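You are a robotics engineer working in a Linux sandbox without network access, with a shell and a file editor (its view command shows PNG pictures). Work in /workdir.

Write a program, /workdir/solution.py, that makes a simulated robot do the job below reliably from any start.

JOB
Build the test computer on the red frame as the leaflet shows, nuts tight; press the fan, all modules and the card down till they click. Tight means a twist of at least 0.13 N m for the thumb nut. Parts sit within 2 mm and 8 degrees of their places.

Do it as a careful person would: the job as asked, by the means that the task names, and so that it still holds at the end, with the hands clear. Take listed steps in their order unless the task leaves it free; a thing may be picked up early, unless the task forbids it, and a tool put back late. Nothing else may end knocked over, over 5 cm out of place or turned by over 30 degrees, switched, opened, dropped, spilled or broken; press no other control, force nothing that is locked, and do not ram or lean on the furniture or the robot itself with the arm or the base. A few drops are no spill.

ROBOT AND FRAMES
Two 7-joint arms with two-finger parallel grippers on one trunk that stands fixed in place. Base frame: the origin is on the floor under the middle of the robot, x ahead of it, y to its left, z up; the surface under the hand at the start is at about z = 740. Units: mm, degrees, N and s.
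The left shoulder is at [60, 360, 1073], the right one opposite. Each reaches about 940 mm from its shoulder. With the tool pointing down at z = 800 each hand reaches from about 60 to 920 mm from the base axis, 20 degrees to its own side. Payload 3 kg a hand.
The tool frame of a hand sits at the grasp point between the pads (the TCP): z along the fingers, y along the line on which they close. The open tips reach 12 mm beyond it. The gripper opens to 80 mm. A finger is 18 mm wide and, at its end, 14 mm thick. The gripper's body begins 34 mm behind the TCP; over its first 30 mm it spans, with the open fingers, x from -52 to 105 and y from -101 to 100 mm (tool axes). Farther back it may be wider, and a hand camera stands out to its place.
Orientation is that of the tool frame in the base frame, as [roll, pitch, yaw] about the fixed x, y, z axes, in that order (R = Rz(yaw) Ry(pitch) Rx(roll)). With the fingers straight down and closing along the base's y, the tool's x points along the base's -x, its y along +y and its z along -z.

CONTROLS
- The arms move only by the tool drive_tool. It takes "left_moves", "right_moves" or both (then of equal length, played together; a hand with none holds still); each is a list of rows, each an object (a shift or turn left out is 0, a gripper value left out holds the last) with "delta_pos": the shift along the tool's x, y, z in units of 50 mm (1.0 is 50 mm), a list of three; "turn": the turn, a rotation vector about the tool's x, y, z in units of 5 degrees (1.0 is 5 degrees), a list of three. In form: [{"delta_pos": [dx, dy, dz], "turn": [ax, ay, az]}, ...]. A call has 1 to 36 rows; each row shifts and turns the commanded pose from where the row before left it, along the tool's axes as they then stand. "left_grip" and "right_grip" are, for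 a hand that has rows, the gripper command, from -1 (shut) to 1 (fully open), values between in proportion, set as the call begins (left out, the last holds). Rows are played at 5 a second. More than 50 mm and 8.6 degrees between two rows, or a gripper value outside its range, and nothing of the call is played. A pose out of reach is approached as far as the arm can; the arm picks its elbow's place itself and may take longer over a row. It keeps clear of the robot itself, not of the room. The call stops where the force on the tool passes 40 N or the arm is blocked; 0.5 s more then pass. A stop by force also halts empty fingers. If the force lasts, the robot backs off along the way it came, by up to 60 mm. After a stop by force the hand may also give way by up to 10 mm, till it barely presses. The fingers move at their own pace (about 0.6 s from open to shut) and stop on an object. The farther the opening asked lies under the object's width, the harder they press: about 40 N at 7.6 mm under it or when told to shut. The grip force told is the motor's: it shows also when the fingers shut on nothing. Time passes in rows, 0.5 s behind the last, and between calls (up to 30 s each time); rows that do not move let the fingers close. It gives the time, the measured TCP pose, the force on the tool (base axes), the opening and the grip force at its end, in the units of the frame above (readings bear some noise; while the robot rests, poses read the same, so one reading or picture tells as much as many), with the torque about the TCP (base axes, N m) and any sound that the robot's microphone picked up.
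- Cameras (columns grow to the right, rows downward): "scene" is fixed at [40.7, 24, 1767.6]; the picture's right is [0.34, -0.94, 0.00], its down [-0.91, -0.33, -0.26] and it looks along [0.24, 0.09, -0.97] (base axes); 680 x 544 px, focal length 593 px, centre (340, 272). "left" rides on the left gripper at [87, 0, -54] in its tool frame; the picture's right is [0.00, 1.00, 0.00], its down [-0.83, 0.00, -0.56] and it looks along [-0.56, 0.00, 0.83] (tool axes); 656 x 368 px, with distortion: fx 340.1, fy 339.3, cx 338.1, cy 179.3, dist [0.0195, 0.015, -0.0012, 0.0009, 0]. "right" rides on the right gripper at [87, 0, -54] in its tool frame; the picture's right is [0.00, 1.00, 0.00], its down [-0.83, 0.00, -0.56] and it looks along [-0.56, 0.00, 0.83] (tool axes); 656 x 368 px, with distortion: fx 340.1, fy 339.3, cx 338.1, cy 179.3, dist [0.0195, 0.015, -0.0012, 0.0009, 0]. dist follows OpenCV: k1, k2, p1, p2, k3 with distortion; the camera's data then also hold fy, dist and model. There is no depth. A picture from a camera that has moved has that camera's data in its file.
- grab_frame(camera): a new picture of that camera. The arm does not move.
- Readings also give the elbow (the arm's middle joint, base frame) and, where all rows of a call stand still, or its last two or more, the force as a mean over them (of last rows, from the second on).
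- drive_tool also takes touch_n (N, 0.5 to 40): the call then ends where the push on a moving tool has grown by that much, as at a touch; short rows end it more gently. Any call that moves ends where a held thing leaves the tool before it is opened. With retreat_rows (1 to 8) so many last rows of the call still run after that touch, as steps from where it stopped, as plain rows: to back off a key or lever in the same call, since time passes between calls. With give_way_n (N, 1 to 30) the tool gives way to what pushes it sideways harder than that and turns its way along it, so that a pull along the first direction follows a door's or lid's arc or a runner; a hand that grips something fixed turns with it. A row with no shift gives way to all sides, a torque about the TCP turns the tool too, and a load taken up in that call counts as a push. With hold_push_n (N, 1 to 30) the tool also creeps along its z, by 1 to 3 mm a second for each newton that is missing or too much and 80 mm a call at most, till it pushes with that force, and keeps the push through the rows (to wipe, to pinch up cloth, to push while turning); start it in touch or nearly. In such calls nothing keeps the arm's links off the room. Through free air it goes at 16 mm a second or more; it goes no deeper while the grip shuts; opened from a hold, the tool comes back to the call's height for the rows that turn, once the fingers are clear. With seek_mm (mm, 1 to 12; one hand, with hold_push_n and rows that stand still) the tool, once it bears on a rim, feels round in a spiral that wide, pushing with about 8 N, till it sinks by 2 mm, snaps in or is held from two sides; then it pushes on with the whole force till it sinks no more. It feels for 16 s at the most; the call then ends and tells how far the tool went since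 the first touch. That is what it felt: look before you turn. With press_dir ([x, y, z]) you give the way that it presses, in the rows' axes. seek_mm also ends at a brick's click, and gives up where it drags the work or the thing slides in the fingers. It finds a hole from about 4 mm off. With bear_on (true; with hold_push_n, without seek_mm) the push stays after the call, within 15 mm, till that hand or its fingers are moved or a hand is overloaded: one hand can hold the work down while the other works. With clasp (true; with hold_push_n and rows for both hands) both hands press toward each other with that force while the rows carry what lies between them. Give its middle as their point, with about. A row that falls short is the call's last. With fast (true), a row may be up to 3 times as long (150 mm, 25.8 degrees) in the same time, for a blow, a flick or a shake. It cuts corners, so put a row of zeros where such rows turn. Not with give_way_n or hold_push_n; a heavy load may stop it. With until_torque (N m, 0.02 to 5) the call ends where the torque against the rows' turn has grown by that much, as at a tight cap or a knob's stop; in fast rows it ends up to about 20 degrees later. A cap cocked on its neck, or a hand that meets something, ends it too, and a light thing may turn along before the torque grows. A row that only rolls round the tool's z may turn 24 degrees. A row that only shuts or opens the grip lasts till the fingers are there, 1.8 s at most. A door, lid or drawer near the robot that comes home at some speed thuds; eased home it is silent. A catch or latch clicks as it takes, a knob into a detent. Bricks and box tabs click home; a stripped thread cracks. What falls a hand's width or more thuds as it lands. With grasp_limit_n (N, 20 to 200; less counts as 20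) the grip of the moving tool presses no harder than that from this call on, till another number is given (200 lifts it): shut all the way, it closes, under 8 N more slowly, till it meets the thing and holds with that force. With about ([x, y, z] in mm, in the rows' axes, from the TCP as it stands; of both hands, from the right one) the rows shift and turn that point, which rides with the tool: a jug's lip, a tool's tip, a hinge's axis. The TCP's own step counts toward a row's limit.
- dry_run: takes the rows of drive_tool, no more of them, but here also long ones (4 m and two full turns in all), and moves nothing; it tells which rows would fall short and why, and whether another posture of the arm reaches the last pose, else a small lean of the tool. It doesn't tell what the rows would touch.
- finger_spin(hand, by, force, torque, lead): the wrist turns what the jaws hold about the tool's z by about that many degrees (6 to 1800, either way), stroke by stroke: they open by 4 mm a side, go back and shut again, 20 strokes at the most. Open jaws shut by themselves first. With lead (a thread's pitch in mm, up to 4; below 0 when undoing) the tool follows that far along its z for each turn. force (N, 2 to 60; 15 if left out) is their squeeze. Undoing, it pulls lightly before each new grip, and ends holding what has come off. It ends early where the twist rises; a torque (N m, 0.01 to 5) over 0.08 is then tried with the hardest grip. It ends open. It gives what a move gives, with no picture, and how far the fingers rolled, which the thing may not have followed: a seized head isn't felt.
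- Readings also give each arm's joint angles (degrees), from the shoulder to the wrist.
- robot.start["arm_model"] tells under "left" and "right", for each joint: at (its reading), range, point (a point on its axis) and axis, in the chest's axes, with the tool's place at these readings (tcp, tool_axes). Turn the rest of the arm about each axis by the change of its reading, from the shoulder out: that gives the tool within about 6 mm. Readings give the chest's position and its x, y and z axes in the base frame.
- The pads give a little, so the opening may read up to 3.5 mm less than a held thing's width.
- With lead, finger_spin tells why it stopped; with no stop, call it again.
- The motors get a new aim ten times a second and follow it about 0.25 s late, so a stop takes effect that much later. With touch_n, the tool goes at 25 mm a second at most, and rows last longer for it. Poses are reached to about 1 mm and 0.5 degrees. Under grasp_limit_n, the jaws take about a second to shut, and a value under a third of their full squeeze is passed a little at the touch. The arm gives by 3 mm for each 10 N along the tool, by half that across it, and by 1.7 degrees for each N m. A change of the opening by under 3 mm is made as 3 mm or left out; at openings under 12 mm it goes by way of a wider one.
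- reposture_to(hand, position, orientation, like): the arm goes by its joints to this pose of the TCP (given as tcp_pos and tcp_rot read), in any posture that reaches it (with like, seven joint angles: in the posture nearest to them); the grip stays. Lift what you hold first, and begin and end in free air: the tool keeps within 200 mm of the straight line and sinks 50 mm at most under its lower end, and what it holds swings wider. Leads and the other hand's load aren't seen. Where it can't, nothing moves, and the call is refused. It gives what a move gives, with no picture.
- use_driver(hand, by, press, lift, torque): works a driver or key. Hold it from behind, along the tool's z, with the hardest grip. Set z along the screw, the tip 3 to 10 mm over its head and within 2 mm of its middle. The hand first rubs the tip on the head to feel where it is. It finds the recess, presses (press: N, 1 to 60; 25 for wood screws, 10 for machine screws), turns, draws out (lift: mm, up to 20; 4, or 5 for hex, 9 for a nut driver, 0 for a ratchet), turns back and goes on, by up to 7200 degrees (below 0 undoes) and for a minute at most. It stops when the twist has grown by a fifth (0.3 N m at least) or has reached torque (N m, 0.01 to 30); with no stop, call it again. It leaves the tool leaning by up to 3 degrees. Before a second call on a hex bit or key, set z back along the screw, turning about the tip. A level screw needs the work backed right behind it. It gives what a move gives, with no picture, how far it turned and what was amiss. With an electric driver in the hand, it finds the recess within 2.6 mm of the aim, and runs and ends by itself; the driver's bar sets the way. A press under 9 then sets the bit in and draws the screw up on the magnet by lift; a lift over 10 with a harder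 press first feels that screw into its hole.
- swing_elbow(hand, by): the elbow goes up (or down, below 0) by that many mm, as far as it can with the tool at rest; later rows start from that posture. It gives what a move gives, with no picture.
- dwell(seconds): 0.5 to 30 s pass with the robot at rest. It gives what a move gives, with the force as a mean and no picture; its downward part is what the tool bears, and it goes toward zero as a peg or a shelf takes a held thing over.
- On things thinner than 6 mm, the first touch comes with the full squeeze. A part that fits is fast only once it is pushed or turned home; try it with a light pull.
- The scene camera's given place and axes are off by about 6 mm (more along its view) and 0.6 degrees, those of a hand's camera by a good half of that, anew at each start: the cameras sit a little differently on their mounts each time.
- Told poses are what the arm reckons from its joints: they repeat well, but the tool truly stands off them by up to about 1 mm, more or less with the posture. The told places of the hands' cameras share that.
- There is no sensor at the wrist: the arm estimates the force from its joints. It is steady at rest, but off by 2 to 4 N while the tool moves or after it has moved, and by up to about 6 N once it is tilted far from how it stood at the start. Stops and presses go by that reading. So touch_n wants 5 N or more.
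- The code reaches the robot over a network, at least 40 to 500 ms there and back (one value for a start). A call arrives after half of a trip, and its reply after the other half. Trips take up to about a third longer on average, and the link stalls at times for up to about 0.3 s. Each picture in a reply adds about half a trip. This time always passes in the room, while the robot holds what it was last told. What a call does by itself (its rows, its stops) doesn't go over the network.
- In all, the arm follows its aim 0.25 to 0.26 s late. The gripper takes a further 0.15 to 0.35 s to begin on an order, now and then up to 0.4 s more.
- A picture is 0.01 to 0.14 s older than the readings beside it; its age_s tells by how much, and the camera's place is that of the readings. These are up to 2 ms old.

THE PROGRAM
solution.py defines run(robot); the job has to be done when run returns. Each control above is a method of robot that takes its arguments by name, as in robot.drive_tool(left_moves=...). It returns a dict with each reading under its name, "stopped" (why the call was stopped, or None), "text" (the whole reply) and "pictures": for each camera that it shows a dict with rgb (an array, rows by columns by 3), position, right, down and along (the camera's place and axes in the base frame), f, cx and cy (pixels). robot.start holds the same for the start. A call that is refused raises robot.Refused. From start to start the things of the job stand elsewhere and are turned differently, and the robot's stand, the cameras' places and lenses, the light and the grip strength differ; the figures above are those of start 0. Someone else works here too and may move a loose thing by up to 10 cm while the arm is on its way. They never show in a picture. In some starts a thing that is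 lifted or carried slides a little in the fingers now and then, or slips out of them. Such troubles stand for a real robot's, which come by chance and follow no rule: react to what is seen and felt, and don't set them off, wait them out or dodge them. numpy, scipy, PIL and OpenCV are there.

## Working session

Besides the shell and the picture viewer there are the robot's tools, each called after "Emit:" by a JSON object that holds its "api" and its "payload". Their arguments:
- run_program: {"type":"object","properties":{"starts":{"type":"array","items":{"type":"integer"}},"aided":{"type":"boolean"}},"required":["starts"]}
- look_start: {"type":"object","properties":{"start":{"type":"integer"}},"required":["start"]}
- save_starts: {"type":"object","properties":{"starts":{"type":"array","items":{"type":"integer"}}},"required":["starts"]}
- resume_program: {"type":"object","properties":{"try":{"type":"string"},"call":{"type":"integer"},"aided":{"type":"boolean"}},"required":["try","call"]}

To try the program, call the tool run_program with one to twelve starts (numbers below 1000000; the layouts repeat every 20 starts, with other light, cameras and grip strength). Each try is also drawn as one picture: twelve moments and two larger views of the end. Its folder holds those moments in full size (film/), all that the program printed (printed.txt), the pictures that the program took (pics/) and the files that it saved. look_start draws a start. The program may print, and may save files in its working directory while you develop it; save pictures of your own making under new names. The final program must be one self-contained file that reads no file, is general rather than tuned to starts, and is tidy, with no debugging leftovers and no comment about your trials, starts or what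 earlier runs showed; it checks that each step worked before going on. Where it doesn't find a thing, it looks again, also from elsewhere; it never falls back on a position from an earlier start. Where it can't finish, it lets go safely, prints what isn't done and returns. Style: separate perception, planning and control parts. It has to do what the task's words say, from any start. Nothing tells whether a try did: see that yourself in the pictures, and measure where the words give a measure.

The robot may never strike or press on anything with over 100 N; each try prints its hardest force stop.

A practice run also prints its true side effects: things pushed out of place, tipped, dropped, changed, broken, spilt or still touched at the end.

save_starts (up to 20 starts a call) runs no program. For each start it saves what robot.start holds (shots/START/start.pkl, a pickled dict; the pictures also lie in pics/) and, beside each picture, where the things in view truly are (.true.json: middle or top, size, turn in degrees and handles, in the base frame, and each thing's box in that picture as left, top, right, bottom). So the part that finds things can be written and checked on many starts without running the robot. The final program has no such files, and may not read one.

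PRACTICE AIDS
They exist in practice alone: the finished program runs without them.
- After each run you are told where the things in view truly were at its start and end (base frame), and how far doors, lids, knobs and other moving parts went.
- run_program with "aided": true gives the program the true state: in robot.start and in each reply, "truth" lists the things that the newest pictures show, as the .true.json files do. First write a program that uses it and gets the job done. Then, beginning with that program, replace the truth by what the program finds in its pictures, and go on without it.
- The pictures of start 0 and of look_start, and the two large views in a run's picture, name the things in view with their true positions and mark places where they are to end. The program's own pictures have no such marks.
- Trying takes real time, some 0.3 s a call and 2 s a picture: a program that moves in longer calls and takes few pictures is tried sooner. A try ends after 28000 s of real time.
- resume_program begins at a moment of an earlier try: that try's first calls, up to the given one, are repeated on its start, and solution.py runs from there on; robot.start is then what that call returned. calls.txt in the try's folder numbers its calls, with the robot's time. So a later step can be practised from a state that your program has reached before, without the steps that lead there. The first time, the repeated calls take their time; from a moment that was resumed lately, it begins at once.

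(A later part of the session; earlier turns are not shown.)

```bash
cd /workdir && cat src/35_finding.py src/38_tracking.py src/50_kinematics.py
```

```text
# ----------------------------------------------------------------------------
# Perception, second part: finding the frame and the parts
# ----------------------------------------------------------------------------

SEEN = 0.3  # the agreement from which a thing counts as seen
SURE = 0.5  # and that from which no better match is sought


def find_frame(shot):
    """The frame, if the shot shows it as a red oblong."""
    guesses = []
    red = (likeness(tint(shot.raw), "red") > 0.5).astype(np.uint8)
    for outline in cv2.findContours(red, cv2.RETR_EXTERNAL, cv2.CHAIN_APPROX_NONE)[0]:
        rays = shot.rays(outline[:, 0])
        points = shot.eye + rays * (FRAME_TOP - shot.eye[2]) / rays[:, 2:]
        middle, sides, angle = cv2.minAreaRect(points[:, :2].astype(np.float32))
        if 210 < max(sides) < 360 and 160 < min(sides) < 280:
            for yaw, off in itertools.product(angle + 90 * (sides[1] > sides[0]) + np.array([0, 180]),
                                              {0, round((max(sides) - 250) / 2), round((250 - max(sides)) / 2)}):
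                frame = Body(FRAME, shift(*middle, FRAME_TOP) @ turn("z", yaw) @ shift(off - 28))
                guesses.append((fit(frame, [shot], np.array([8, 8, 3, 0, 0, 3]), reaches=(14, 4, 2)), frame))
    score, frame = max(guesses, key=lambda guess: guess[0], default=(0, None))
    return frame if score > 0.45 else None


def balance_colours(lens, shots, mat):
    """Sets a camera's colour balance so that the mat is grey."""
    points = apply(mat.pose, [(x, y, -10) for x in range(-300, 360, 6) for y in range(-180, -100, 6)])
    colours = [shot.colours(shot.project(points)[None, shot.shows(points)])[0]
               for shot in shots if shot.shows(points).any()]
    lens.balance = lens.balance * 0.45 / np.median(np.concatenate(colours), 0)


class Scene:
    """Where everything is believed to be."""

    def __init__(self):
        self.frame = self.mat = self.holders = self.leaflet = None
        self.loose, self.built = [], []
        self.missed = []  # parts that were not there at a closer look

    def lay_out(self, frame):
        self.frame = frame
        self.mat, self.holders = Body(MAT, frame.pose), Body(HOLDERS, frame.pose)
        self.leaflet = Body(LEAFLET, frame.pose @ LEAFLET_POSE)

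    @property
    def bodies(self):
        return [self.frame, self.holders, *self.built, *self.loose]

    def obstacles(self, *left_out):
        return [body for body in (self.mat, self.leaflet, *self.bodies) if body not in (None, *left_out)]

    def move_computer(self, motion, moved):
        """Lets the frame and all that is built on it follow the one body that was seen to have moved."""
        for body in (self.frame, *self.built):
            if body is not moved:
                body.pose = motion @ body.pose

    def heights(self, points, bodies):
        """How high the bodies reach over and under the points, and their material there."""
        eye = np.r_[points[:, :2].mean(0), 1e6]
        rays = np.c_[points[:, :2], np.full(len(points), FRAME_TOP)] - eye
        depth, what = first_hit(bodies, eye, rays)
        return eye[2] + depth * rays[:, 2], what[:, 3]

    def drop(self, part):
        """How far a part would sink till it rests on the table, the mat or the computer."""
        cloud = part.middle + (part.cloud - part.middle) * (0.5, 0.5, 1)
        return float((cloud[:, 2] - self.heights(cloud, [self.mat, self.frame, *self.built])[0]).min())

    def stand_of(self, part):
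        """The pose among the holders in which a part stands, if it does."""
        return next((stand for stand in part.kind.stands
                     if np.linalg.norm(difference(part.pose, self.holders.pose @ stand)) < 9), None)

    def free_stand(self, kind):
        stands = [Part(kind, self.holders.pose @ stand) for stand in kind.stands]
        return min(stands, key=lambda stand: sum(overlap(stand, part) for part in self.loose)).pose

    @property
    def landmark(self):
        """What shows best where the computer is."""
        return next((part for part in self.built if part.kind is BOARDS), self.frame)

    def base(self, step):
        return next((part for part in self.built if part.kind is step.base), self.frame)

    def seat(self, step):
        return self.base(step).pose @ step.seat


class TopView:
    """Shots laid together as if seen from straight above, a millimetre to the cell."""

    def __init__(self, shots, scene):
        x, y = np.meshgrid(np.arange(-520, 460.0), np.arange(-244, 220.0))
        self.points = apply(scene.mat.pose, np.stack([x, y, np.full_like(x, -2)], -1))
        coarse = self.points[2::4, 2::4].reshape(-1, 3)
        worth = np.array([shot.worth(coarse) for shot in shots])
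        best = np.where(worth.max(0) > 0, worth.argmax(0), -1).reshape(-1, x.shape[1] // 4).repeat(4, 0).repeat(4, 1)
        self.colours = np.full(self.points.shape, 0.45, np.float32)
        for number, shot in enumerate(shots):
            self.colours[best == number] = shot.colours(shot.project(self.points))[best == number]
        self.scene, self.tints = scene, tint(self.colours)

    def cue(self, name):
        """From 0 to 1 for each cell, with what the known things account for left out."""
        darkest = self.colours.min(-1)
        if name == "bright":
            cue, materials = np.clip((darkest - 0.3) / 0.6, 0, 1), ("white", "metal", "steel")
        elif name == "dark":
            cue, materials = np.clip((0.4 - self.tints[..., 2]) / 0.2, 0, 1), ("black", "grey")
        elif name == "hub":
            return self.cue("bright") * np.minimum(2 * cv2.blur(self.cue("dark"), (41, 41)), 1) ** 2
        elif name == "ribbed":
            cue, materials = np.clip(np.abs(darkest - cv2.blur(darkest, (5, 5))) / 0.1, 0, 1), MATERIAL_NAMES
        else:
            cue, materials = likeness(self.tints, name).astype(np.float32) ** 2, (name,)
        expected = self.scene.heights(self.points[2::4, 2::4].reshape(-1, 3), self.scene.obstacles(self.scene.mat))[1]
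        known = np.isin(expected, [MATERIAL_NAMES.index(material) for material in (*materials, "hole")])
        known = cv2.dilate(known.reshape(-1, cue.shape[1] // 4).astype(np.uint8), np.ones((3, 3), np.uint8))
        return np.where(known.repeat(4, 0).repeat(4, 1), np.minimum(cue, np.median(cue)), cue)

    def spots(self, kind, count):
        """The places that stand out from all sides as this kind of part would, each with its strength."""
        cue, step = self.cue(kind.cue), max(kind.spot // 8, 1)
        cue, spot = cv2.blur(cue, (step, step))[::step, ::step], kind.spot // step
        if step > 1:
            cue = np.minimum(2 * cv2.blur(cue, (3, 3)), 1)
        disc = cv2.getStructuringElement(cv2.MORPH_ELLIPSE, (2 * spot + 1,) * 2).astype(np.float32)
        inner = cv2.filter2D(cue, -1, disc / disc.sum())
        beside = np.sort([np.roll(inner, np.round(2.2 * spot * np.array([np.cos(phase), np.sin(phase)])).astype(int), (0, 1))
                          for phase in np.radians(np.arange(0, 360, 36))], 0)
        response = inner - beside[-4:].mean(0)
        peaks = (response >= cv2.dilate(response, disc.astype(np.uint8))) & (response > 0.04)
        order = np.argsort(-response[peaks])[:count]
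        return zip(self.points[::step, ::step][peaks][order], response[peaks][order] / response.max())


def best_shots(shots, point, radius, count=2):
    """The shots that show most of what lies round a point."""
    ring = point + radius * np.array([(0, 0, 0), (1, 0, 0), (-1, 0, 0), (0, 1, 0), (0, -1, 0)])
    worth = np.array([shot.worth(ring) @ shot.shows(ring) * shot.shows(ring).sum() for shot in shots])
    return [shots[i] for i in np.argsort(-worth)[:count] if worth[i] > 0]


def guesses_at(kind, point, eye, scene):
    """A part at rest in each of its stances and yaws, with its middle on the ray from the eye to a point."""
    guesses, slant = [], (point - eye) / (point - eye)[2]
    for orientation in kind.orientations():
        part = Part(kind, placed(orientation, point - apply(orientation, kind.shape.bounds.mean(0))))
        part.pose = shift(*-scene.drop(part) * slant) @ part.pose
        guesses.append(part)
    return guesses


def best_guess(guesses, shots, others, reach, tries=3):
    """Fits the likeliest guesses, each known to within reach mm, and returns the best with its agreement."""
    shot = shots[0]
    pixels = int(np.clip(reach * shot.focal[0] / np.linalg.norm(guesses[0].middle - shot.eye), 9, 40))
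    scores = [Trace(shot, guess, [*others, *shot.riders]).sweep(pixels) for guess in guesses]
    fitted = []
    for i in np.argsort(scores)[::-1][:tries]:
        part = Part(guesses[i].kind, guesses[i].pose)
        small = part.shape.radius < 20
        freedom = np.array([reach, reach, 2, 3, 3, 10] if small else [reach, reach, 5, 8, 8, 8])
        fit(part, shots[:1], freedom * (1, 1, 0.1, 0.1, 0.1, 1), others, (pixels, 6))
        fitted.append((fit(part, shots, freedom, others, (6, 4, 3, 2)), part))
    return max(fitted, key=lambda entry: entry[0])


def level(part, scene):
    """Puts a round part that nearly rests flat exactly so, with its y axis level, and tells whether it rests flat."""
    if not part.kind.round:
        return False
    axis = part.pose[:3, 2] * (-1 if part.kind is SPACERS and part.tilt > 90 else 1)
    tilt = angle_between(axis, UP)
    stance = min((0, 45, 90, 180), key=lambda angle: abs(angle - tilt))
    yaw = turn("z", bearing(axis if 12 < tilt < 168 else part.pose[:3, 1]) - 90 * (not 12 < tilt < 168))
    flat = Part(part.kind, placed(yaw @ turn("y", stance), part.pose[:3, 3]))
    if abs(tilt - stance) < 12 and abs(scene.drop(flat)) < 3.5:
        part.pose = raised(flat.pose, -scene.drop(flat))
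        return True
    part.pose = placed(turn("z", bearing(axis)) @ turn("y", tilt), part.pose[:3, 3])
    return False


def settled(part, scene):
    """The pose into which a part falls that is let go nearly upright, upside down or on its side."""
    axis = part.pose[:3, 2]
    if scene.stand_of(part) is not None:
        return part.pose
    if abs(axis[2]) > 0.7:
        pose = aligning(axis, UP * axis[2]) @ part.pose
    else:
        pose = turn("z", bearing(axis)) @ turn("y", 90) if part.kind.round else part.pose
    pose = placed(pose, part.pose[:3, 3])
    return raised(pose, -scene.drop(Part(part.kind, pose)))


def overlap(a, b):
    """Whether two bodies take up much the same room."""
    return min(a.distance(b.middle[None])[0], b.distance(a.middle[None])[0]) < 1


def evidence(part, shots, others):
    """How well the shots show a part, each by itself, as they may disagree by a millimetre or two."""
    return np.mean([fit(Part(part.kind, part.pose), [shot], np.array([2, 2, 0.5, 2, 2, 3]), others, (6, 3, 2))
                    for shot in shots])


def accounted_for(part, known):
    """Whether what looks like a part is one that is known already, or something on top of its like."""
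    return any(overlap(part, other) or other.kind is part.kind and
               np.linalg.norm((part.middle - other.middle)[:2]) < min(part.shape.radius, 11) + 2 for other in known)


def find_parts(kind, count, shots, view, scene):
    """Up to count parts of a kind that the shots show and that the scene does not hold yet."""
    found, known = [], [*scene.loose, *scene.built]
    for stand in kind.stands:
        part = Part(kind, scene.holders.pose @ stand)
        near = best_shots(shots, part.middle, kind.spot, 3)
        if near and not accounted_for(part, known):
            fit(part, near, np.array([2, 2, 1, 2, 2, 2]), scene.bodies, (5, 3, 2))
            part.score = evidence(part, near, scene.bodies) + 0.1
            found.append(part)
    if sum(part.score > SEEN + 0.25 for part in found) < count:
        for point, strength in view.spots(kind, 2 * count + 3):
            near = best_shots(shots, point, 0.6 * kind.shape.radius)
            if near:
                part = best_guess(guesses_at(kind, point, near[0].eye, scene), near, scene.bodies, 6 + kind.spot / 4)[1]
                part.score = evidence(part, near, scene.bodies) * (0.7 + 0.3 * strength)
                found.append(part)
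    for part in found:
        part.score *= 0.7 ** sum(other.kind is kind and overlap(part, other) for other in scene.missed)
    parts = []
    for part in sorted(found, key=lambda part: -part.score):
        if part.score > SEEN and not accounted_for(part, known + parts):
            level(part, scene)
            parts.append(part)
    return parts[:count]
# ----------------------------------------------------------------------------
# Perception, third part: following things from near by
# ----------------------------------------------------------------------------

def seen_in(shot, body, others):
    trace = Trace(shot, body, [*others, *shot.riders])
    trace.search(2)
    return agreement([trace])


def spun_like(part, pose):
    """A round part's pose, turned about its axis to be as near to another pose as can be."""
    axis = part.pose[:3, 2] * (-1 if part.kind is SPACERS and part.pose[:3, 2] @ pose[:3, 2] < 0 else 1)
    return frame_from(pose[:3, 1], axis, part.pose[:3, 3]) if abs(axis @ pose[:3, 1]) < 0.5 else part.pose


def refit_holders(shot, scene):
    """Corrects the pose of the holders, which show better than the thin parts in them, and so that of these."""
    standing = [(part, scene.stand_of(part)) for part in scene.loose if part.kind.thin]
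    fit(scene.holders, [shot], np.array([3, 3, 0.4, 0.05, 0.05, 0.3]), scene.bodies, (14, 6, 3, 2))
    for part, stand in standing:
        if stand is not None:
            part.pose = scene.holders.pose @ stand


def relocate(part, shot, scene, anew=True):
    """Corrects a loose part's pose from a near shot and its earlier ones, and tells whether the shot shows it."""
    others, start, shots = [body for body in scene.bodies if body is not part], part.pose, [shot, *part.shots[:2]]
    if scene.stand_of(part) is not None and part.kind.thin:
        refit_holders(shot, scene)
        play = 0.3 if part.kind is CELLS else 1.5
        fit(part, [shot], np.array([play, play, 0.2, 1.5, 1.5, 1.5]), others, (5, 3, 2))
    elif scene.stand_of(part) is not None:
        fit(part, shots, np.array([3, 3, 0.4, 0.3, 0.3, 3]), others, (12, 5, 3, 2))
    elif not anew:
        fit(part, shots, np.array([2, 2, 2, 4, 4, 4]), others, (5, 3, 2))
    else:
        score, guess = best_guess([part], shots, others, 10)
        if part.kind.round or score < SURE:
            rival = best_guess(guesses_at(part.kind, part.middle, shot.eye, scene), shots, others, 10, 4)
            guess = rival[1] if rival[0] > score + 0.03 else guess
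        part.pose = guess.pose
    if level(part, scene):
        fit(part, shots, np.array([2, 2, 0.2, 0.1, 0.1, 6]), others, (4, 2, 2))
        level(part, scene)
    if part.kind.round:
        part.pose = spun_like(part, start)
    part.shots = shots
    return seen_in(shot, part, others) > (SEEN if anew and part.score < SURE else SEEN / 2)


def pinched(pose, pinch):
    """The pose, in the tool's axes, into which the closing fingers push a part."""
    point, across = apply(pose, pinch.pose[:3, 3]), pose[:3, :3] @ pinch.pose[:3, 1]
    return shift(point[0], 0, point[2]) @ aligning(across, Y * np.sign(across[1])) @ shift(*-point) @ pose


def refit_held(held, shot):
    """Corrects a held part's pose in the tool's axes, and tells whether the shot shows it."""
    shots, start = [shot.seen_from_tool()], held.pose
    if fit(held, shots, np.array([1.2, 0.3, 0.6, 0.5, 2.5, 0.5]), reaches=(6, 3, 2)) < 0.45 and held.kind is not CELLS:
        pivot = np.array([0, 0, 6.0])
        guesses = [Part(held.kind, shift(*pivot) @ turn("y", angle) @ shift(*-pivot) @ start) for angle in range(-40, 41, 8)]
        scores = [Trace(shots[0], guess, shots[0].riders).sweep(36) for guess in guesses]
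        for i in np.argsort(scores)[-3:]:
            score = fit(guesses[i], shots, np.array([6, 0.3, 4, 0.5, 8, 0.5]), reaches=(36, 8, 4, 2))
            if score > seen_in(shots[0], held, []) + 0.08:
                held.pose = guesses[i].pose
    return seen_in(shots[0], held, []) > SEEN - 0.05


def refit_base(base, shots, scene):
    """Corrects the pose of the frame or of a part on it, and tells whether the last shot shows it."""
    start = base.pose
    if seen_in(shots[-1], base, scene.bodies) < 0.55:
        others, best = [scene.holders, *scene.loose], (0, None)
        for reaches in ((12, 5, 3, 2), (40, 16, 8, 4, 2)):
            moved = Body(base.shape, start)
            score = fit(moved, shots[-1:], np.array([12, 12, 0.2, 0.1, 0.1, 4]), others, reaches)
            best = max(best, (score, moved.pose), key=lambda entry: entry[0])
        if best[0] > seen_in(shots[-1], base, others) + 0.1:
            base.pose, shots = best[1], shots[-1:]
            scene.move_computer(base.pose @ inverse(start), base)
    start = base.pose
    fit(base, shots, np.array([1.5, 1.5, 0.4, 0.1, 0.1, 0.7]), scene.bodies, (6, 3, 2))
    scene.move_computer(base.pose @ inverse(start), base)
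    return seen_in(shots[-1], base, scene.bodies) > SEEN


def sits(part, shot, scene):
    """Whether a shot shows a part in its seat on the computer."""
    found = refit_base(scene.frame if part.kind is BOARDS else scene.landmark, [shot], scene)
    seen = Part(part.kind, part.pose)
    score = fit(seen, [shot], np.array([0.8, 0.8, 2.5, 2, 2, 2]), scene.bodies, (6, 4, 2))
    off = seen.middle - part.middle
    return found and score > SEEN - 0.05 and np.linalg.norm(off[:2]) < 1.8 and -3.5 < off[2] < 2 and seen.tilt < part.tilt + 5


def take_stock(shots, scene, held):
    """Brings the loose parts up to date: those that the shots no longer show go, and missing ones are sought."""
    for part in list(scene.loose):
        near = [shot for shot in best_shots(shots, part.middle, part.kind.spot) if shot.shows(part.cloud).mean() > 0.9]
        others = [body for body in scene.bodies if body is not part]
        if near and (part.score < SURE or evidence(part, near, others) < SEEN - 0.08):
            scene.loose.remove(part)
    view = TopView(shots, scene)
    for kind, count in KIT.items():
        missing = count - sum(part.kind is kind for part in (*scene.loose, *scene.built, *held))
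        if missing > 0:
            scene.loose += find_parts(kind, missing, shots, view, scene)
# ----------------------------------------------------------------------------
# Planning, first part: what the arms can reach
# ----------------------------------------------------------------------------

def spins(axis, angles):
    """Rotation matrices about one axis, for an array of angles in radians."""
    cross = np.cross(np.eye(3), axis)
    angles = np.asarray(angles, float)[..., None, None]
    return np.eye(3) + np.sin(angles) * cross + (1 - np.cos(angles)) * (cross @ cross)


def spun(matrices, vectors):
    return np.einsum("...ij,...j->...i", matrices, vectors)


def undone(matrices):
    return np.swapaxes(matrices, -1, -2)


def angle_about(axis, a, b):
    return np.arctan2(np.cross(a, b) @ axis, (a * b).sum(-1) - (a @ axis) * (b @ axis))


def two_spins(first, second, a, b, branch):
    """The angles about two axes that bring a to b, and whether there are any."""
    a, b = np.broadcast_arrays(a, b)
    dot, normal = first @ second, np.cross(first, second)
    p = (dot * (a @ second) - b @ first) / (dot * dot - 1)
    q = (dot * (b @ first) - a @ second) / (dot * dot - 1)
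    rest = ((a * a).sum(-1) - p * p - q * q - 2 * p * q * dot) / (normal @ normal)
    between = np.outer(p, first) + np.outer(q, second) + np.outer(branch * np.sqrt(np.maximum(rest, 0)), normal)
    return angle_about(first, between, b), angle_about(second, a, between), rest > 0


class Kinematics:
    """A seven-joint arm whose first three axes meet in the shoulder."""

    def __init__(self, model, chest):
        self.rest = np.array(model["at"], float)
        self.low, self.high = np.array(model["range"], float).T
        self.low[3] = max(self.low[3], 35)  # a nearly straight elbow is hard to bend again
        self.points, self.axes = apply(chest, model["point"]), unit(model["axis"]) @ chest[:3, :3].T
        self.tool = chest @ frame_from(*model["tool_axes"][1:], model["tcp"])
        self.shoulder = self.points[0]

    def joints(self, angles):
        """A point on each joint's axis, for rows of joint angles."""
        angles = np.radians(angles - self.rest)
        rotation, offset, points = np.eye(3), np.zeros(angles.shape[:-1] + (3,)), []
        for i in range(7):
            points.append(spun(rotation, self.points[i]) + offset)
            rotation = rotation @ spins(self.axes[i], angles[..., i])
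            offset = points[-1] - spun(rotation, self.points[i])
        return np.stack(points, -2)

    def tool_at(self, angles):
        tool = self.tool
        for point, axis, angle in list(zip(self.points, self.axes, angles - self.rest))[::-1]:
            tool = shift(*point) @ turn(axis, angle) @ shift(*-point) @ tool
        return tool

    def solutions(self, tool):
        """Rows of joint angles that give this tool pose, one for every few degrees of the last joint."""
        axes, shoulder, elbow, wrist = self.axes, self.shoulder, self.points[3], self.points[4]
        last = np.radians(np.arange(self.low[6], self.high[6], 2.0) - self.rest[6])
        motion = tool @ inverse(self.tool)
        hand = motion[:3, :3] @ spins(axes[6], -last)
        goal = apply(motion, self.points[6]) + spun(hand, wrist - self.points[6])
        fore, upper = (v - axes[3] * (axes[3] @ v) for v in (wrist - elbow, shoulder - elbow))
        span = ((goal - shoulder) ** 2).sum(1) - (axes[3] @ (wrist - shoulder)) ** 2
        cosine = (fore @ fore + upper @ upper - span) / (2 * np.linalg.norm(fore) * np.linalg.norm(upper))
        near = np.abs(cosine) < 1
        last, hand, goal = last[near], hand[near], goal[near]
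        bend = angle_about(axes[3], fore, upper) - np.arccos(cosine[near])
        a = spun(undone(hand), shoulder - goal)
        b = spun(spins(axes[3], -bend), shoulder - elbow) + elbow - wrist
        rows = []
        for wrist_branch in (1, -1):
            fifth, sixth, exists = two_spins(axes[4], axes[5], a, b, wrist_branch)
            arm = hand @ undone(spins(axes[3], bend) @ spins(axes[4], fifth) @ spins(axes[5], sixth))
            for shoulder_branch in (1, -1):
                first, second, _ = two_spins(axes[0], axes[1], axes[2], spun(arm, axes[2]), shoulder_branch)
                left_over = undone(spins(axes[0], first) @ spins(axes[1], second)) @ arm
                third = angle_about(axes[2], axes[1], spun(left_over, axes[1]))
                rows.append(np.c_[first, second, third, bend, fifth, sixth, last][exists])
        middle = (self.low + self.high) / 2
        return wrapped(np.degrees(np.concatenate(rows)) + self.rest - middle) + middle

    def posture(self, tool):
        """The best joint angles for a tool pose, elbow up, and their ease (below 0: out of reach)."""
        angles = self.solutions(tool)
        margin = np.minimum(angles - self.low, self.high - angles).min(1)
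        usable = (margin > 1) & (np.abs(angles[:, 4]) < 100) & (np.abs(angles[:, 2]) < 70)
        usable &= self.joints(angles)[:, 3, 2] > self.shoulder[2]
        if not usable.any():
            return None, -1.0
        ease = np.where(usable, np.minimum(margin, 10) + 0.1 * (70 - np.abs(angles[:, 2])), -1)
        return angles[ease.argmax()], float(ease.max())
```

```bash
cd /workdir && cat src/55_planning.py src/56_grasping.py
```

```text
# ----------------------------------------------------------------------------
# Planning, second part: room for the hand, and ways through the air
# ----------------------------------------------------------------------------

CARRYING_HEIGHT = FRAME_TOP + 110  # of the lowest point of the hand and its load
HOVER = 50.0


def room(points, obstacles, enough=16.0):
    """The least distance from the points to the obstacles, or enough if there is more."""
    middle = points.mean(0)
    reach = np.sqrt(((points - middle) ** 2).sum(1).max())
    for body in obstacles:
        low, high = body.shape.bounds + [[-enough], [enough]]
        inward = inverse(body.pose)
        if np.linalg.norm(np.clip(apply(inward, middle), low, high) - apply(inward, middle)) < reach:
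            local = apply(inward, points)
            for axis in (2, 1, 0):
                local = local[(local[:, axis] > low[axis]) & (local[:, axis] < high[axis])]
            if len(local):
                enough = min(enough, body.shape.distance(local).min())
    return enough


def hand_room(tool, gap, obstacles):
    """The room that a hand has, with twice as much asked for the palm as for the fingers."""
    return min(room(apply(tool, finger_cloud(round(gap))), obstacles), room(apply(tool, PALM_CLOUD), obstacles) / 2)


def hand_bodies(tool, gap):
    return [Body(PALM, tool), Body(fingers(round(gap)), tool)]


def lean_of(tool):
    return angle_between(tool[:3, 2], -UP)


class Navigator:
    """Knows where the arms can go."""

    def __init__(self, scene, arms):
        self.scene, self.arms, self.strains = scene, arms, {}
        self.columns = [Body(COLUMN, shift(*arm.kinematics.shoulder)) for arm in arms]

    def cramped(self, arm, tool):
        """Whether the hand would come too near an arm's column, or the wrist too near the other shoulder."""
        wrist = backed(tool, 200)[:3, 3]
        return (any(np.linalg.norm(wrist - other.kinematics.shoulder) < 250 for other in self.arms if other is not arm)
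                or room(apply(tool, PALM_CLOUD), self.columns, 1) < 0)

    def strain(self, arm, tool):
        """From 0 for an easy pose of the arm to infinity for one out of reach."""
        key = arm.side, np.round(tool, 2).tobytes()
        if key not in self.strains:
            ease = arm.kinematics.posture(tool)[1]
            far = max(np.linalg.norm((tool[:3, 3] - arm.kinematics.shoulder)[:2]) - 620, 0) / 120
            across = max(max(340 - np.linalg.norm((tool[:3, 3] - other.kinematics.shoulder)[:2]), 0) / 12
                         for other in self.arms if other is not arm)
            cost = max(16 - ease, 0) * 0.25 + far + across
            self.strains[key] = np.inf if ease < 5 or self.cramped(arm, tool) else cost
        return self.strains[key]

    def viewpoint(self, arm, target, distance, pitch=34, yaw=0):
        """A tool pose from which the hand's camera looks at a target, as near to that pitch and yaw as can be."""
        changes = itertools.product(range(-40, 41, 10), range(-180, 180, 15))
        for lean, twist in sorted(changes, key=lambda change: 2 * abs(change[0]) + abs(change[1])):
            tool = turn("z", yaw + twist) @ turn("y", pitch + lean) @ DOWN
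            camera = tool @ arm.mount
            tool = placed(tool, target - camera[:3, 2] * distance - camera[:3, 3])
            if self.strain(arm, tool) < 3 and room(self.load(arm, tool), self.scene.obstacles()) > 15:
                return tool
        return None

    @staticmethod
    def load(arm, tool):
        """Points of the hand and of what it holds."""
        clouds = [finger_cloud(round(arm.gap)), PALM_CLOUD] + ([arm.held.cloud] if arm.held else [])
        return apply(tool, np.concatenate(clouds))

    def free(self, arm, tools, least):
        obstacles = self.scene.obstacles()
        obstacles += [body for other in self.arms if other is not arm for body in hand_bodies(other.pose, other.gap)]
        return all(room(self.load(arm, tool), obstacles) > least for tool in tools)

    def clear(self, arm, start, goal):
        """Whether the straight way between two poses is free."""
        return self.free(arm, poses_between(start, goal, int(np.linalg.norm(difference(goal, start)) / 20) + 1)[1:], 6)

    def straight(self, arm, goal):
        """Whether a pose is near enough to be gone to in a straight line."""
        angles = arm.kinematics.posture(goal)[0]
        return angles is not None and np.abs(angles - arm.angles).max() < 30 and self.clear(arm, arm.pose, goal)

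    def perch(self, arm, tool):
        """A pose at the carrying height, from which the way down to this one is straight and free."""
        height = max(CARRYING_HEIGHT - self.load(arm, tool)[:, 2].min(), 0)
        ways = [unit((tool[:3, 3] - other.kinematics.shoulder) * (1, 1, 0)) for other in self.arms]
        for out, way in itertools.product((0, 25, -25, 50, -50, 80, -80), ways):
            perch = shift(*out * way + height * UP) @ tool
            if self.strain(arm, perch) < np.inf and (out == 0 or self.clear(arm, tool, perch)):
                return perch
        return raised(tool, height)

    def routes(self, arm, goal):
        """Lists of poses by which the arm's joints can swing it to a goal, the shortest first."""
        shoulder = arm.kinematics.shoulder
        stations = [shift(*shoulder) @ turn("z", bearing(point - shoulder)) @ shift(430, 0, -50) @ DOWN
                    for point in (goal[:3, 3], arm.pose[:3, 3])]
        for route in ([goal], [stations[0], goal], [stations[1], goal], [*stations[::-1], goal]):
            angles = [arm.angles] + [arm.kinematics.posture(tool)[0] for tool in route]
            if all(entry is not None for entry in angles) and self.free(arm, [
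                    arm.kinematics.tool_at(between) for first, second in zip(angles, angles[1:])
                    for between in np.linspace(first, second, 16)[1:-1]], 15):
                yield route
# ----------------------------------------------------------------------------
# Planning, third part: how a part gets from where it lies to its seat
# ----------------------------------------------------------------------------

ON_ITS_SIDE = 12  # the cost of leaving a part so that it still has to be righted


class Grip:
    """A pinch with the tool's pose in the part's axes."""

    def __init__(self, pinch, pose, cost):
        self.pinch, self.pose, self.cost = pinch, pose, cost
        self.openings = [min(max(pinch.width + spare, 13), WIDEST) for spare in (13, 6)]
        self.release = min(max(pinch.width + 2.5, 12.5), WIDEST)


def grips(part):
    """The grips from above on a part as it lies, the best first."""
    found, twists = [], [turn("y", tilt) @ turn("z", flip) for tilt in np.arange(-180, 180, 7.5) for flip in (0, 180)]
    for pinch, twist in itertools.product(part.kind.pinches, twists):
        tool = backed(part.pose @ pinch.pose @ twist, pinch.depth)
        if tool[2, 2] < -0.67 and abs(tool[2, 1]) < 0.45:
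            lean, upward = lean_of(tool), unit(UP - tool[:3, 1] * tool[2, 1])
            leeway = np.linalg.norm(part.pose[2, :3] * pinch.leeway)
            for lift in np.arange(0, 1.6 + max(lean / 9, leeway), 1.5):
                pose = inverse(part.pose) @ shift(*lift * upward) @ tool
                found.append(Grip(pinch, pose, pinch.cost + 0.4 * lift + (lean / 25) ** 2 + 4 * tool[2, 1] ** 2))
    return sorted(found, key=lambda grip: grip.cost)


def righting(kind, grip):
    """The cost and the tool's pitch for setting a part down as upright as can be, or else on its side.

    A round part may be let go while it still leans, as it then tips upright by itself.
    """
    best, hand = (np.inf, None), np.r_[finger_cloud(round(grip.openings[1])), PALM_CLOUD + (0, 0, 3)]
    for pitch in np.arange(-45, 48, 3.75):
        tool = turn("y", pitch) @ DOWN
        part = Part(kind, tool @ inverse(grip.pose))
        tilt = part.tilt
        cost = min((tilt / 8) ** 2, ON_ITS_SIDE + ((tilt - 90) / 8) ** 2 if kind.round else np.inf)
        if cost < best[0] and min(tilt, abs(tilt - 90)) < (21 if kind.round else 8):
            if apply(tool, hand)[:, 2].min() > part.cloud[:, 2].min() + 0.5:
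                best = cost, pitch
    return best


def ways_down(part):
    """The grips with which a part can be set down, each with the cost and the tool's pitch for that."""
    options = [(*righting(part.kind, grip), grip) for grip in grips(part)
               if abs((part.pose @ grip.pose)[2, 1]) < 0.15 or 20 > part.tilt or part.tilt > 160]
    return sorted((option for option in options if option[0] < np.inf), key=lambda option: option[0] + option[2].cost)


class Plan:
    """Who takes a part with which grip and opening, and where it is to go.

    It goes to its seat, or else to a pose on the mat (rest), or else to a pose in the air (meeting), where the
    other hand goes on by a second plan.
    """

    def __init__(self, cost, arm=None, grip=None, opening=None, rest=None, meeting=None, second=None):
        self.cost, self.arm, self.grip, self.opening = cost, arm, grip, opening
        self.rest, self.meeting, self.second = rest, meeting, second


class Planner:
    def __init__(self, navigator):
        self.scene, self.arms, self.strain = navigator.scene, navigator.arms, navigator.strain
        self.failed = []  # arms and tool poses with which a part could not be taken

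    @staticmethod
    def crowding(tool, gap, obstacles, least=0.3):
        """From 0 for a hand with room to infinity for one that would touch something."""
        free = hand_room(tool, gap, obstacles)
        return np.inf if free < least else 0.8 * max(2 - free, 0) + 0.1 * max(6 - free, 0)

    def taking(self, arm, part, grip, obstacles=None):
        """The cost of taking a part, and the opening to come with."""
        tool, obstacles = part.pose @ grip.pose, obstacles or self.scene.obstacles(part)
        closing = hand_room(tool, grip.pinch.width, obstacles)
        if closing < 0.2:
            return np.inf, None
        cost = grip.cost + 2 * max(1.5 - closing, 0) + self.strain(arm, tool) + 0.7 * arm.parked
        for other, pose in self.failed:
            step = difference(tool, pose)
            cost += (np.linalg.norm(step[:3]) < 20) * (3 * (other is arm) + 2 * (np.linalg.norm(step[3:]) < 20))
        if cost < np.inf:
            cost += 0.5 * self.strain(arm, backed(tool, HOVER))
        if cost < np.inf and hand_room(tool, grip.openings[1], [part]) > 0.3:
            crowding, opening = min((self.crowding(tool, opening, obstacles) + extra, opening)
                                    for opening, extra in zip(grip.openings, (0, 0.8)))
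            if crowding < np.inf and all(hand_room(backed(tool, back), opening, obstacles) > 1 for back in (25, HOVER)):
                return cost + crowding, opening
        return np.inf, None

    def seating(self, arm, grip, step, start=None, part=None, slack=0):
        """The cost of putting a part in its seat, and the turn in which it goes there."""
        seat, options = self.scene.seat(step), []
        for alike in step.kind.alike:
            tool = seat @ alike @ grip.pose
            lean = angle_between(tool[:3, 2], -seat[:3, 2])
            if lean <= grip.pinch.lean + slack * (grip.pinch.lean > 0):
                twist = 0 if start is None else np.linalg.norm(difference(tool, start)[3:]) / 200
                options.append(((lean / 12) ** 2 + twist, alike, tool))
        best = np.inf, None
        for cost, alike, tool in sorted(options, key=lambda option: option[0]):
            if cost < best[0]:
                cost += self.strain(arm, tool)
            if cost < best[0] - 0.2:
                cost += self.crowding(tool, grip.pinch.width - 1, self.scene.obstacles(part), -0.5)
            if cost < best[0] - 0.2 and self.strain(arm, raised(tool, HOVER)) < np.inf:
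                best = cost, alike
        turning = self.strain(arm, seat @ shift(z=15) @ turn("z", 90) @ DOWN) if step.fastening == "screw" else 0
        return best[0] + turning, best[1]

    def plan(self, part, step):
        """The best way to get a part into its seat, or a step nearer to it."""
        best = self.direct(part, step)
        if best.cost > 12:
            other = self.hand_over(part, step) if part.kind.thin else self.set_down(part, step)
            best = min(best, other, key=lambda plan: plan.cost)
        return best

    def direct(self, part, step):
        best = Plan(np.inf)
        usable = [grip for grip in grips(part)
                  if min(lean_of(alike @ grip.pose) for alike in part.kind.alike) <= grip.pinch.lean]
        for tried, grip in enumerate(usable):
            if grip.cost + 0.02 * tried >= best.cost - 0.3:
                break
            for arm in self.arms:
                cost, opening = self.taking(arm, part, grip)
                if cost < best.cost - 0.2:
                    cost += self.seating(arm, grip, step, part.pose @ grip.pose, part)[0]
                    best = min(best, Plan(cost, arm, grip, opening), key=lambda plan: plan.cost)
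        return best

    def regrip(self, arm, part):
        """How to take hold of a part in its seat, to press or turn it."""
        best, obstacles = Plan(np.inf), self.scene.obstacles(part)
        for grip in grips(part):
            if grip.pinch.cost == 0 and lean_of(grip.pose) <= min(grip.pinch.lean, 8):
                tool, opening = part.pose @ grip.pose, grip.openings[1]
                if hand_room(tool, opening, obstacles) < 0.3:
                    opening = grip.pinch.width + 2.5
                cost = grip.cost + self.strain(arm, tool) + np.linalg.norm(difference(tool, arm.pose)[3:]) / 100
                cost += self.crowding(tool, opening, obstacles, -1.5)
                best = min(best, Plan(cost, arm, grip, opening), key=lambda plan: plan.cost)
        return best

    def free_places(self, part):
        """Places on the mat with room for a part, the best first."""
        points = apply(self.scene.mat.pose, [(x, y, -10) for x in range(-300, 361, 15) for y in range(-170, 101, 15)])
        obstacles = self.scene.obstacles(part, self.scene.mat)
        free = np.min([body.distance(points + (0, 0, z)) for body in obstacles for z in (8, 30)], 0) - part.shape.radius
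        edge = np.min([points[:, :2] - points[:, :2].min(0), points[:, :2].max(0) - points[:, :2]], (0, 2))
        reach = np.array([np.linalg.norm((points - arm.kinematics.shoulder)[:, :2], axis=1) for arm in self.arms])
        usable = (free > 14) & (edge + 8 > part.shape.radius) & ((reach > 340) & (reach < 680)).any(0)
        order = np.argsort(np.linalg.norm(points - part.middle, axis=1) / 15 - np.minimum(free, 50))
        places = []
        for point in points[order][usable[order]]:
            if len(places) < 8 and all(np.linalg.norm(point - other) > 50 for other in places):
                places.append(point)
        return places

    def resting(self, arm, part, grip, pitch, places, sequel=lambda rest: 0):
        """The cost of setting a part down, with that of what is to follow, and its pose as it is let go."""
        best, obstacles = (np.inf, None), self.scene.obstacles(part)
        for rank, point in enumerate(places):
            for yaw in yaws(30):
                rest = Part(part.kind, yaw @ turn("y", pitch) @ DOWN @ inverse(grip.pose))
                rest.pose = shift(*point - (*rest.middle[:2], rest.cloud[:, 2].min())) @ rest.pose
                tool = rest.pose @ grip.pose
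                cost = 0.3 * rank + self.strain(arm, tool)
                if cost < best[0] - 0.3:
                    cost += self.crowding(tool, grip.openings[1], obstacles) + self.strain(arm, raised(tool, HOVER))
                if cost < best[0] - 0.3:
                    best = min(best, (cost + sequel(rest), rest.pose), key=lambda entry: entry[0])
            if best[0] < 0.3 * rank + 3:
                break
        return best

    def way_back(self, arm):
        """A pose in which the held part can be let go."""
        part, grip = Part(arm.held.kind, arm.home), arm.grip
        tool = part.pose @ grip.pose
        if self.strain(arm, tool) + self.crowding(tool, grip.openings[1], self.scene.obstacles(), -1) < np.inf:
            return part.pose
        return self.resting(arm, part, grip, righting(part.kind, grip)[1] or 0, self.free_places(part))[1]

    def sequel(self, part, step):
        """A function that tells how hard it is to go on with a part once it has been set down in some pose."""
        upright, lying = Part(part.kind, np.eye(4)), Part(part.kind, turn("y", 90))
        tops = grips(upright)[:12]
        seatings = {arm: min(self.seating(arm, grip, step, part=part)[0] for grip in tops[:2]) for arm in self.arms}
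        lifts = [grip for cost, _, grip in ways_down(lying) if cost < ON_ITS_SIDE] if part.kind.round else []

        def cost_after(rest):
            later = Part(part.kind, rest.pose)
            later.pose = settled(later, self.scene)
            for grip, arm in itertools.product(tops if later.tilt < 45 else lifts, self.arms):
                cost = self.taking(arm, later, grip, self.scene.obstacles(part))[0] - grip.cost
                cost += seatings[arm] if later.tilt < 45 else 0
                if cost < 8:
                    return cost / 2
            return np.inf

        return cost_after

    def set_down(self, part, step):
        """A way to put a part on the mat, where it is more upright or easier to reach."""
        best, places, sequel = Plan(np.inf), self.free_places(part), self.sequel(part, step)
        for cost, pitch, grip in ways_down(part):
            if 6 + cost + grip.cost >= best.cost - 4:
                break
            for arm in self.arms:
                taking, opening = self.taking(arm, part, grip)
                if 6 + cost + taking < best.cost - 2:
                    more, rest = self.resting(arm, part, grip, pitch, places, sequel)
                    best = min(best, Plan(6 + cost + taking + more, arm, grip, opening, rest), key=lambda plan: plan.cost)
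        return best

    def hand_over(self, part, step):
        """A way for one hand to lift a thin part and for the other to take it by its top."""
        best, seated = Plan(np.inf), Part(part.kind, self.scene.seat(step))
        lasts = [grip for grip in grips(seated) if lean_of(grip.pose) <= grip.pinch.lean and grip.cost < grip.pinch.cost + 0.4]
        for giver, taker in itertools.permutations(self.arms):
            seconds = [Plan(last.cost + cost, taker, last, last.openings[0])
                       for last in lasts for cost in self.seating(taker, last, step, part=part)[:1] if cost < np.inf]
            for grip in grips(part):
                if 8 + grip.cost >= best.cost - 1:
                    break
                cost, opening = self.taking(giver, part, grip)
                for second in sorted(seconds, key=lambda plan: plan.cost):
                    if 8 + cost + second.cost < best.cost - 0.5 and self.apart(grip, second.grip):
                        more, meeting = self.meeting(giver, grip, taker, second.grip)
                        if 8 + cost + second.cost + more < best.cost:
                            best = Plan(8 + cost + second.cost + more, giver, grip, opening, meeting=meeting, second=second)
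        return best

    @staticmethod
    def apart(first, second):
        """Whether two hands on one part keep clear of each other, also as the second comes and the first goes."""
        return all(hand_room(backed(second.pose, coming), second.openings[0],
                             hand_bodies(backed(first.pose, going), first.openings[1])) > 4
                   for coming, going in ((0, 0), (20, 0), (HOVER, 0), (0, 20), (0, HOVER)))

    def meeting(self, giver, first, taker, second):
        """The cost of the best pose in the air for a part that both hands hold, each leaning in from its own side."""
        a, b = first.pose[:3, 2], second.pose[:3, 2]
        across = unit(taker.kinematics.shoulder - giver.kinematics.shoulder)
        middle = (giver.kinematics.shoulder + taker.kinematics.shoulder) / 2
        upright = frame_from(across, -UP, (0, 0, 0)) @ inverse(frame_from(a - b, a + b, first.pose[:3, 3]))
        best = np.inf, None
        for ahead, yaw, roll, pitch in itertools.product((400, 330), (0, -25, 25), (0, -18, 18), (0, -25, 25)):
            pose = shift(middle[0] + ahead, middle[1], CARRYING_HEIGHT + 50) @ turn([roll, pitch, yaw]) @ upright
            cost = (abs(yaw) + abs(roll) + abs(pitch)) / 60
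            for (arm, grip), back in itertools.product(((giver, first), (taker, second)), (0, 2 * HOVER)):
                if cost < best[0]:
                    cost += 0.5 * self.strain(arm, backed(pose @ grip.pose, back))
            if cost < best[0] and min(hand_room(pose @ grip.pose, 20, self.scene.obstacles()) for grip in (first, second)) > 7:
                best = cost, pose
        return best
```

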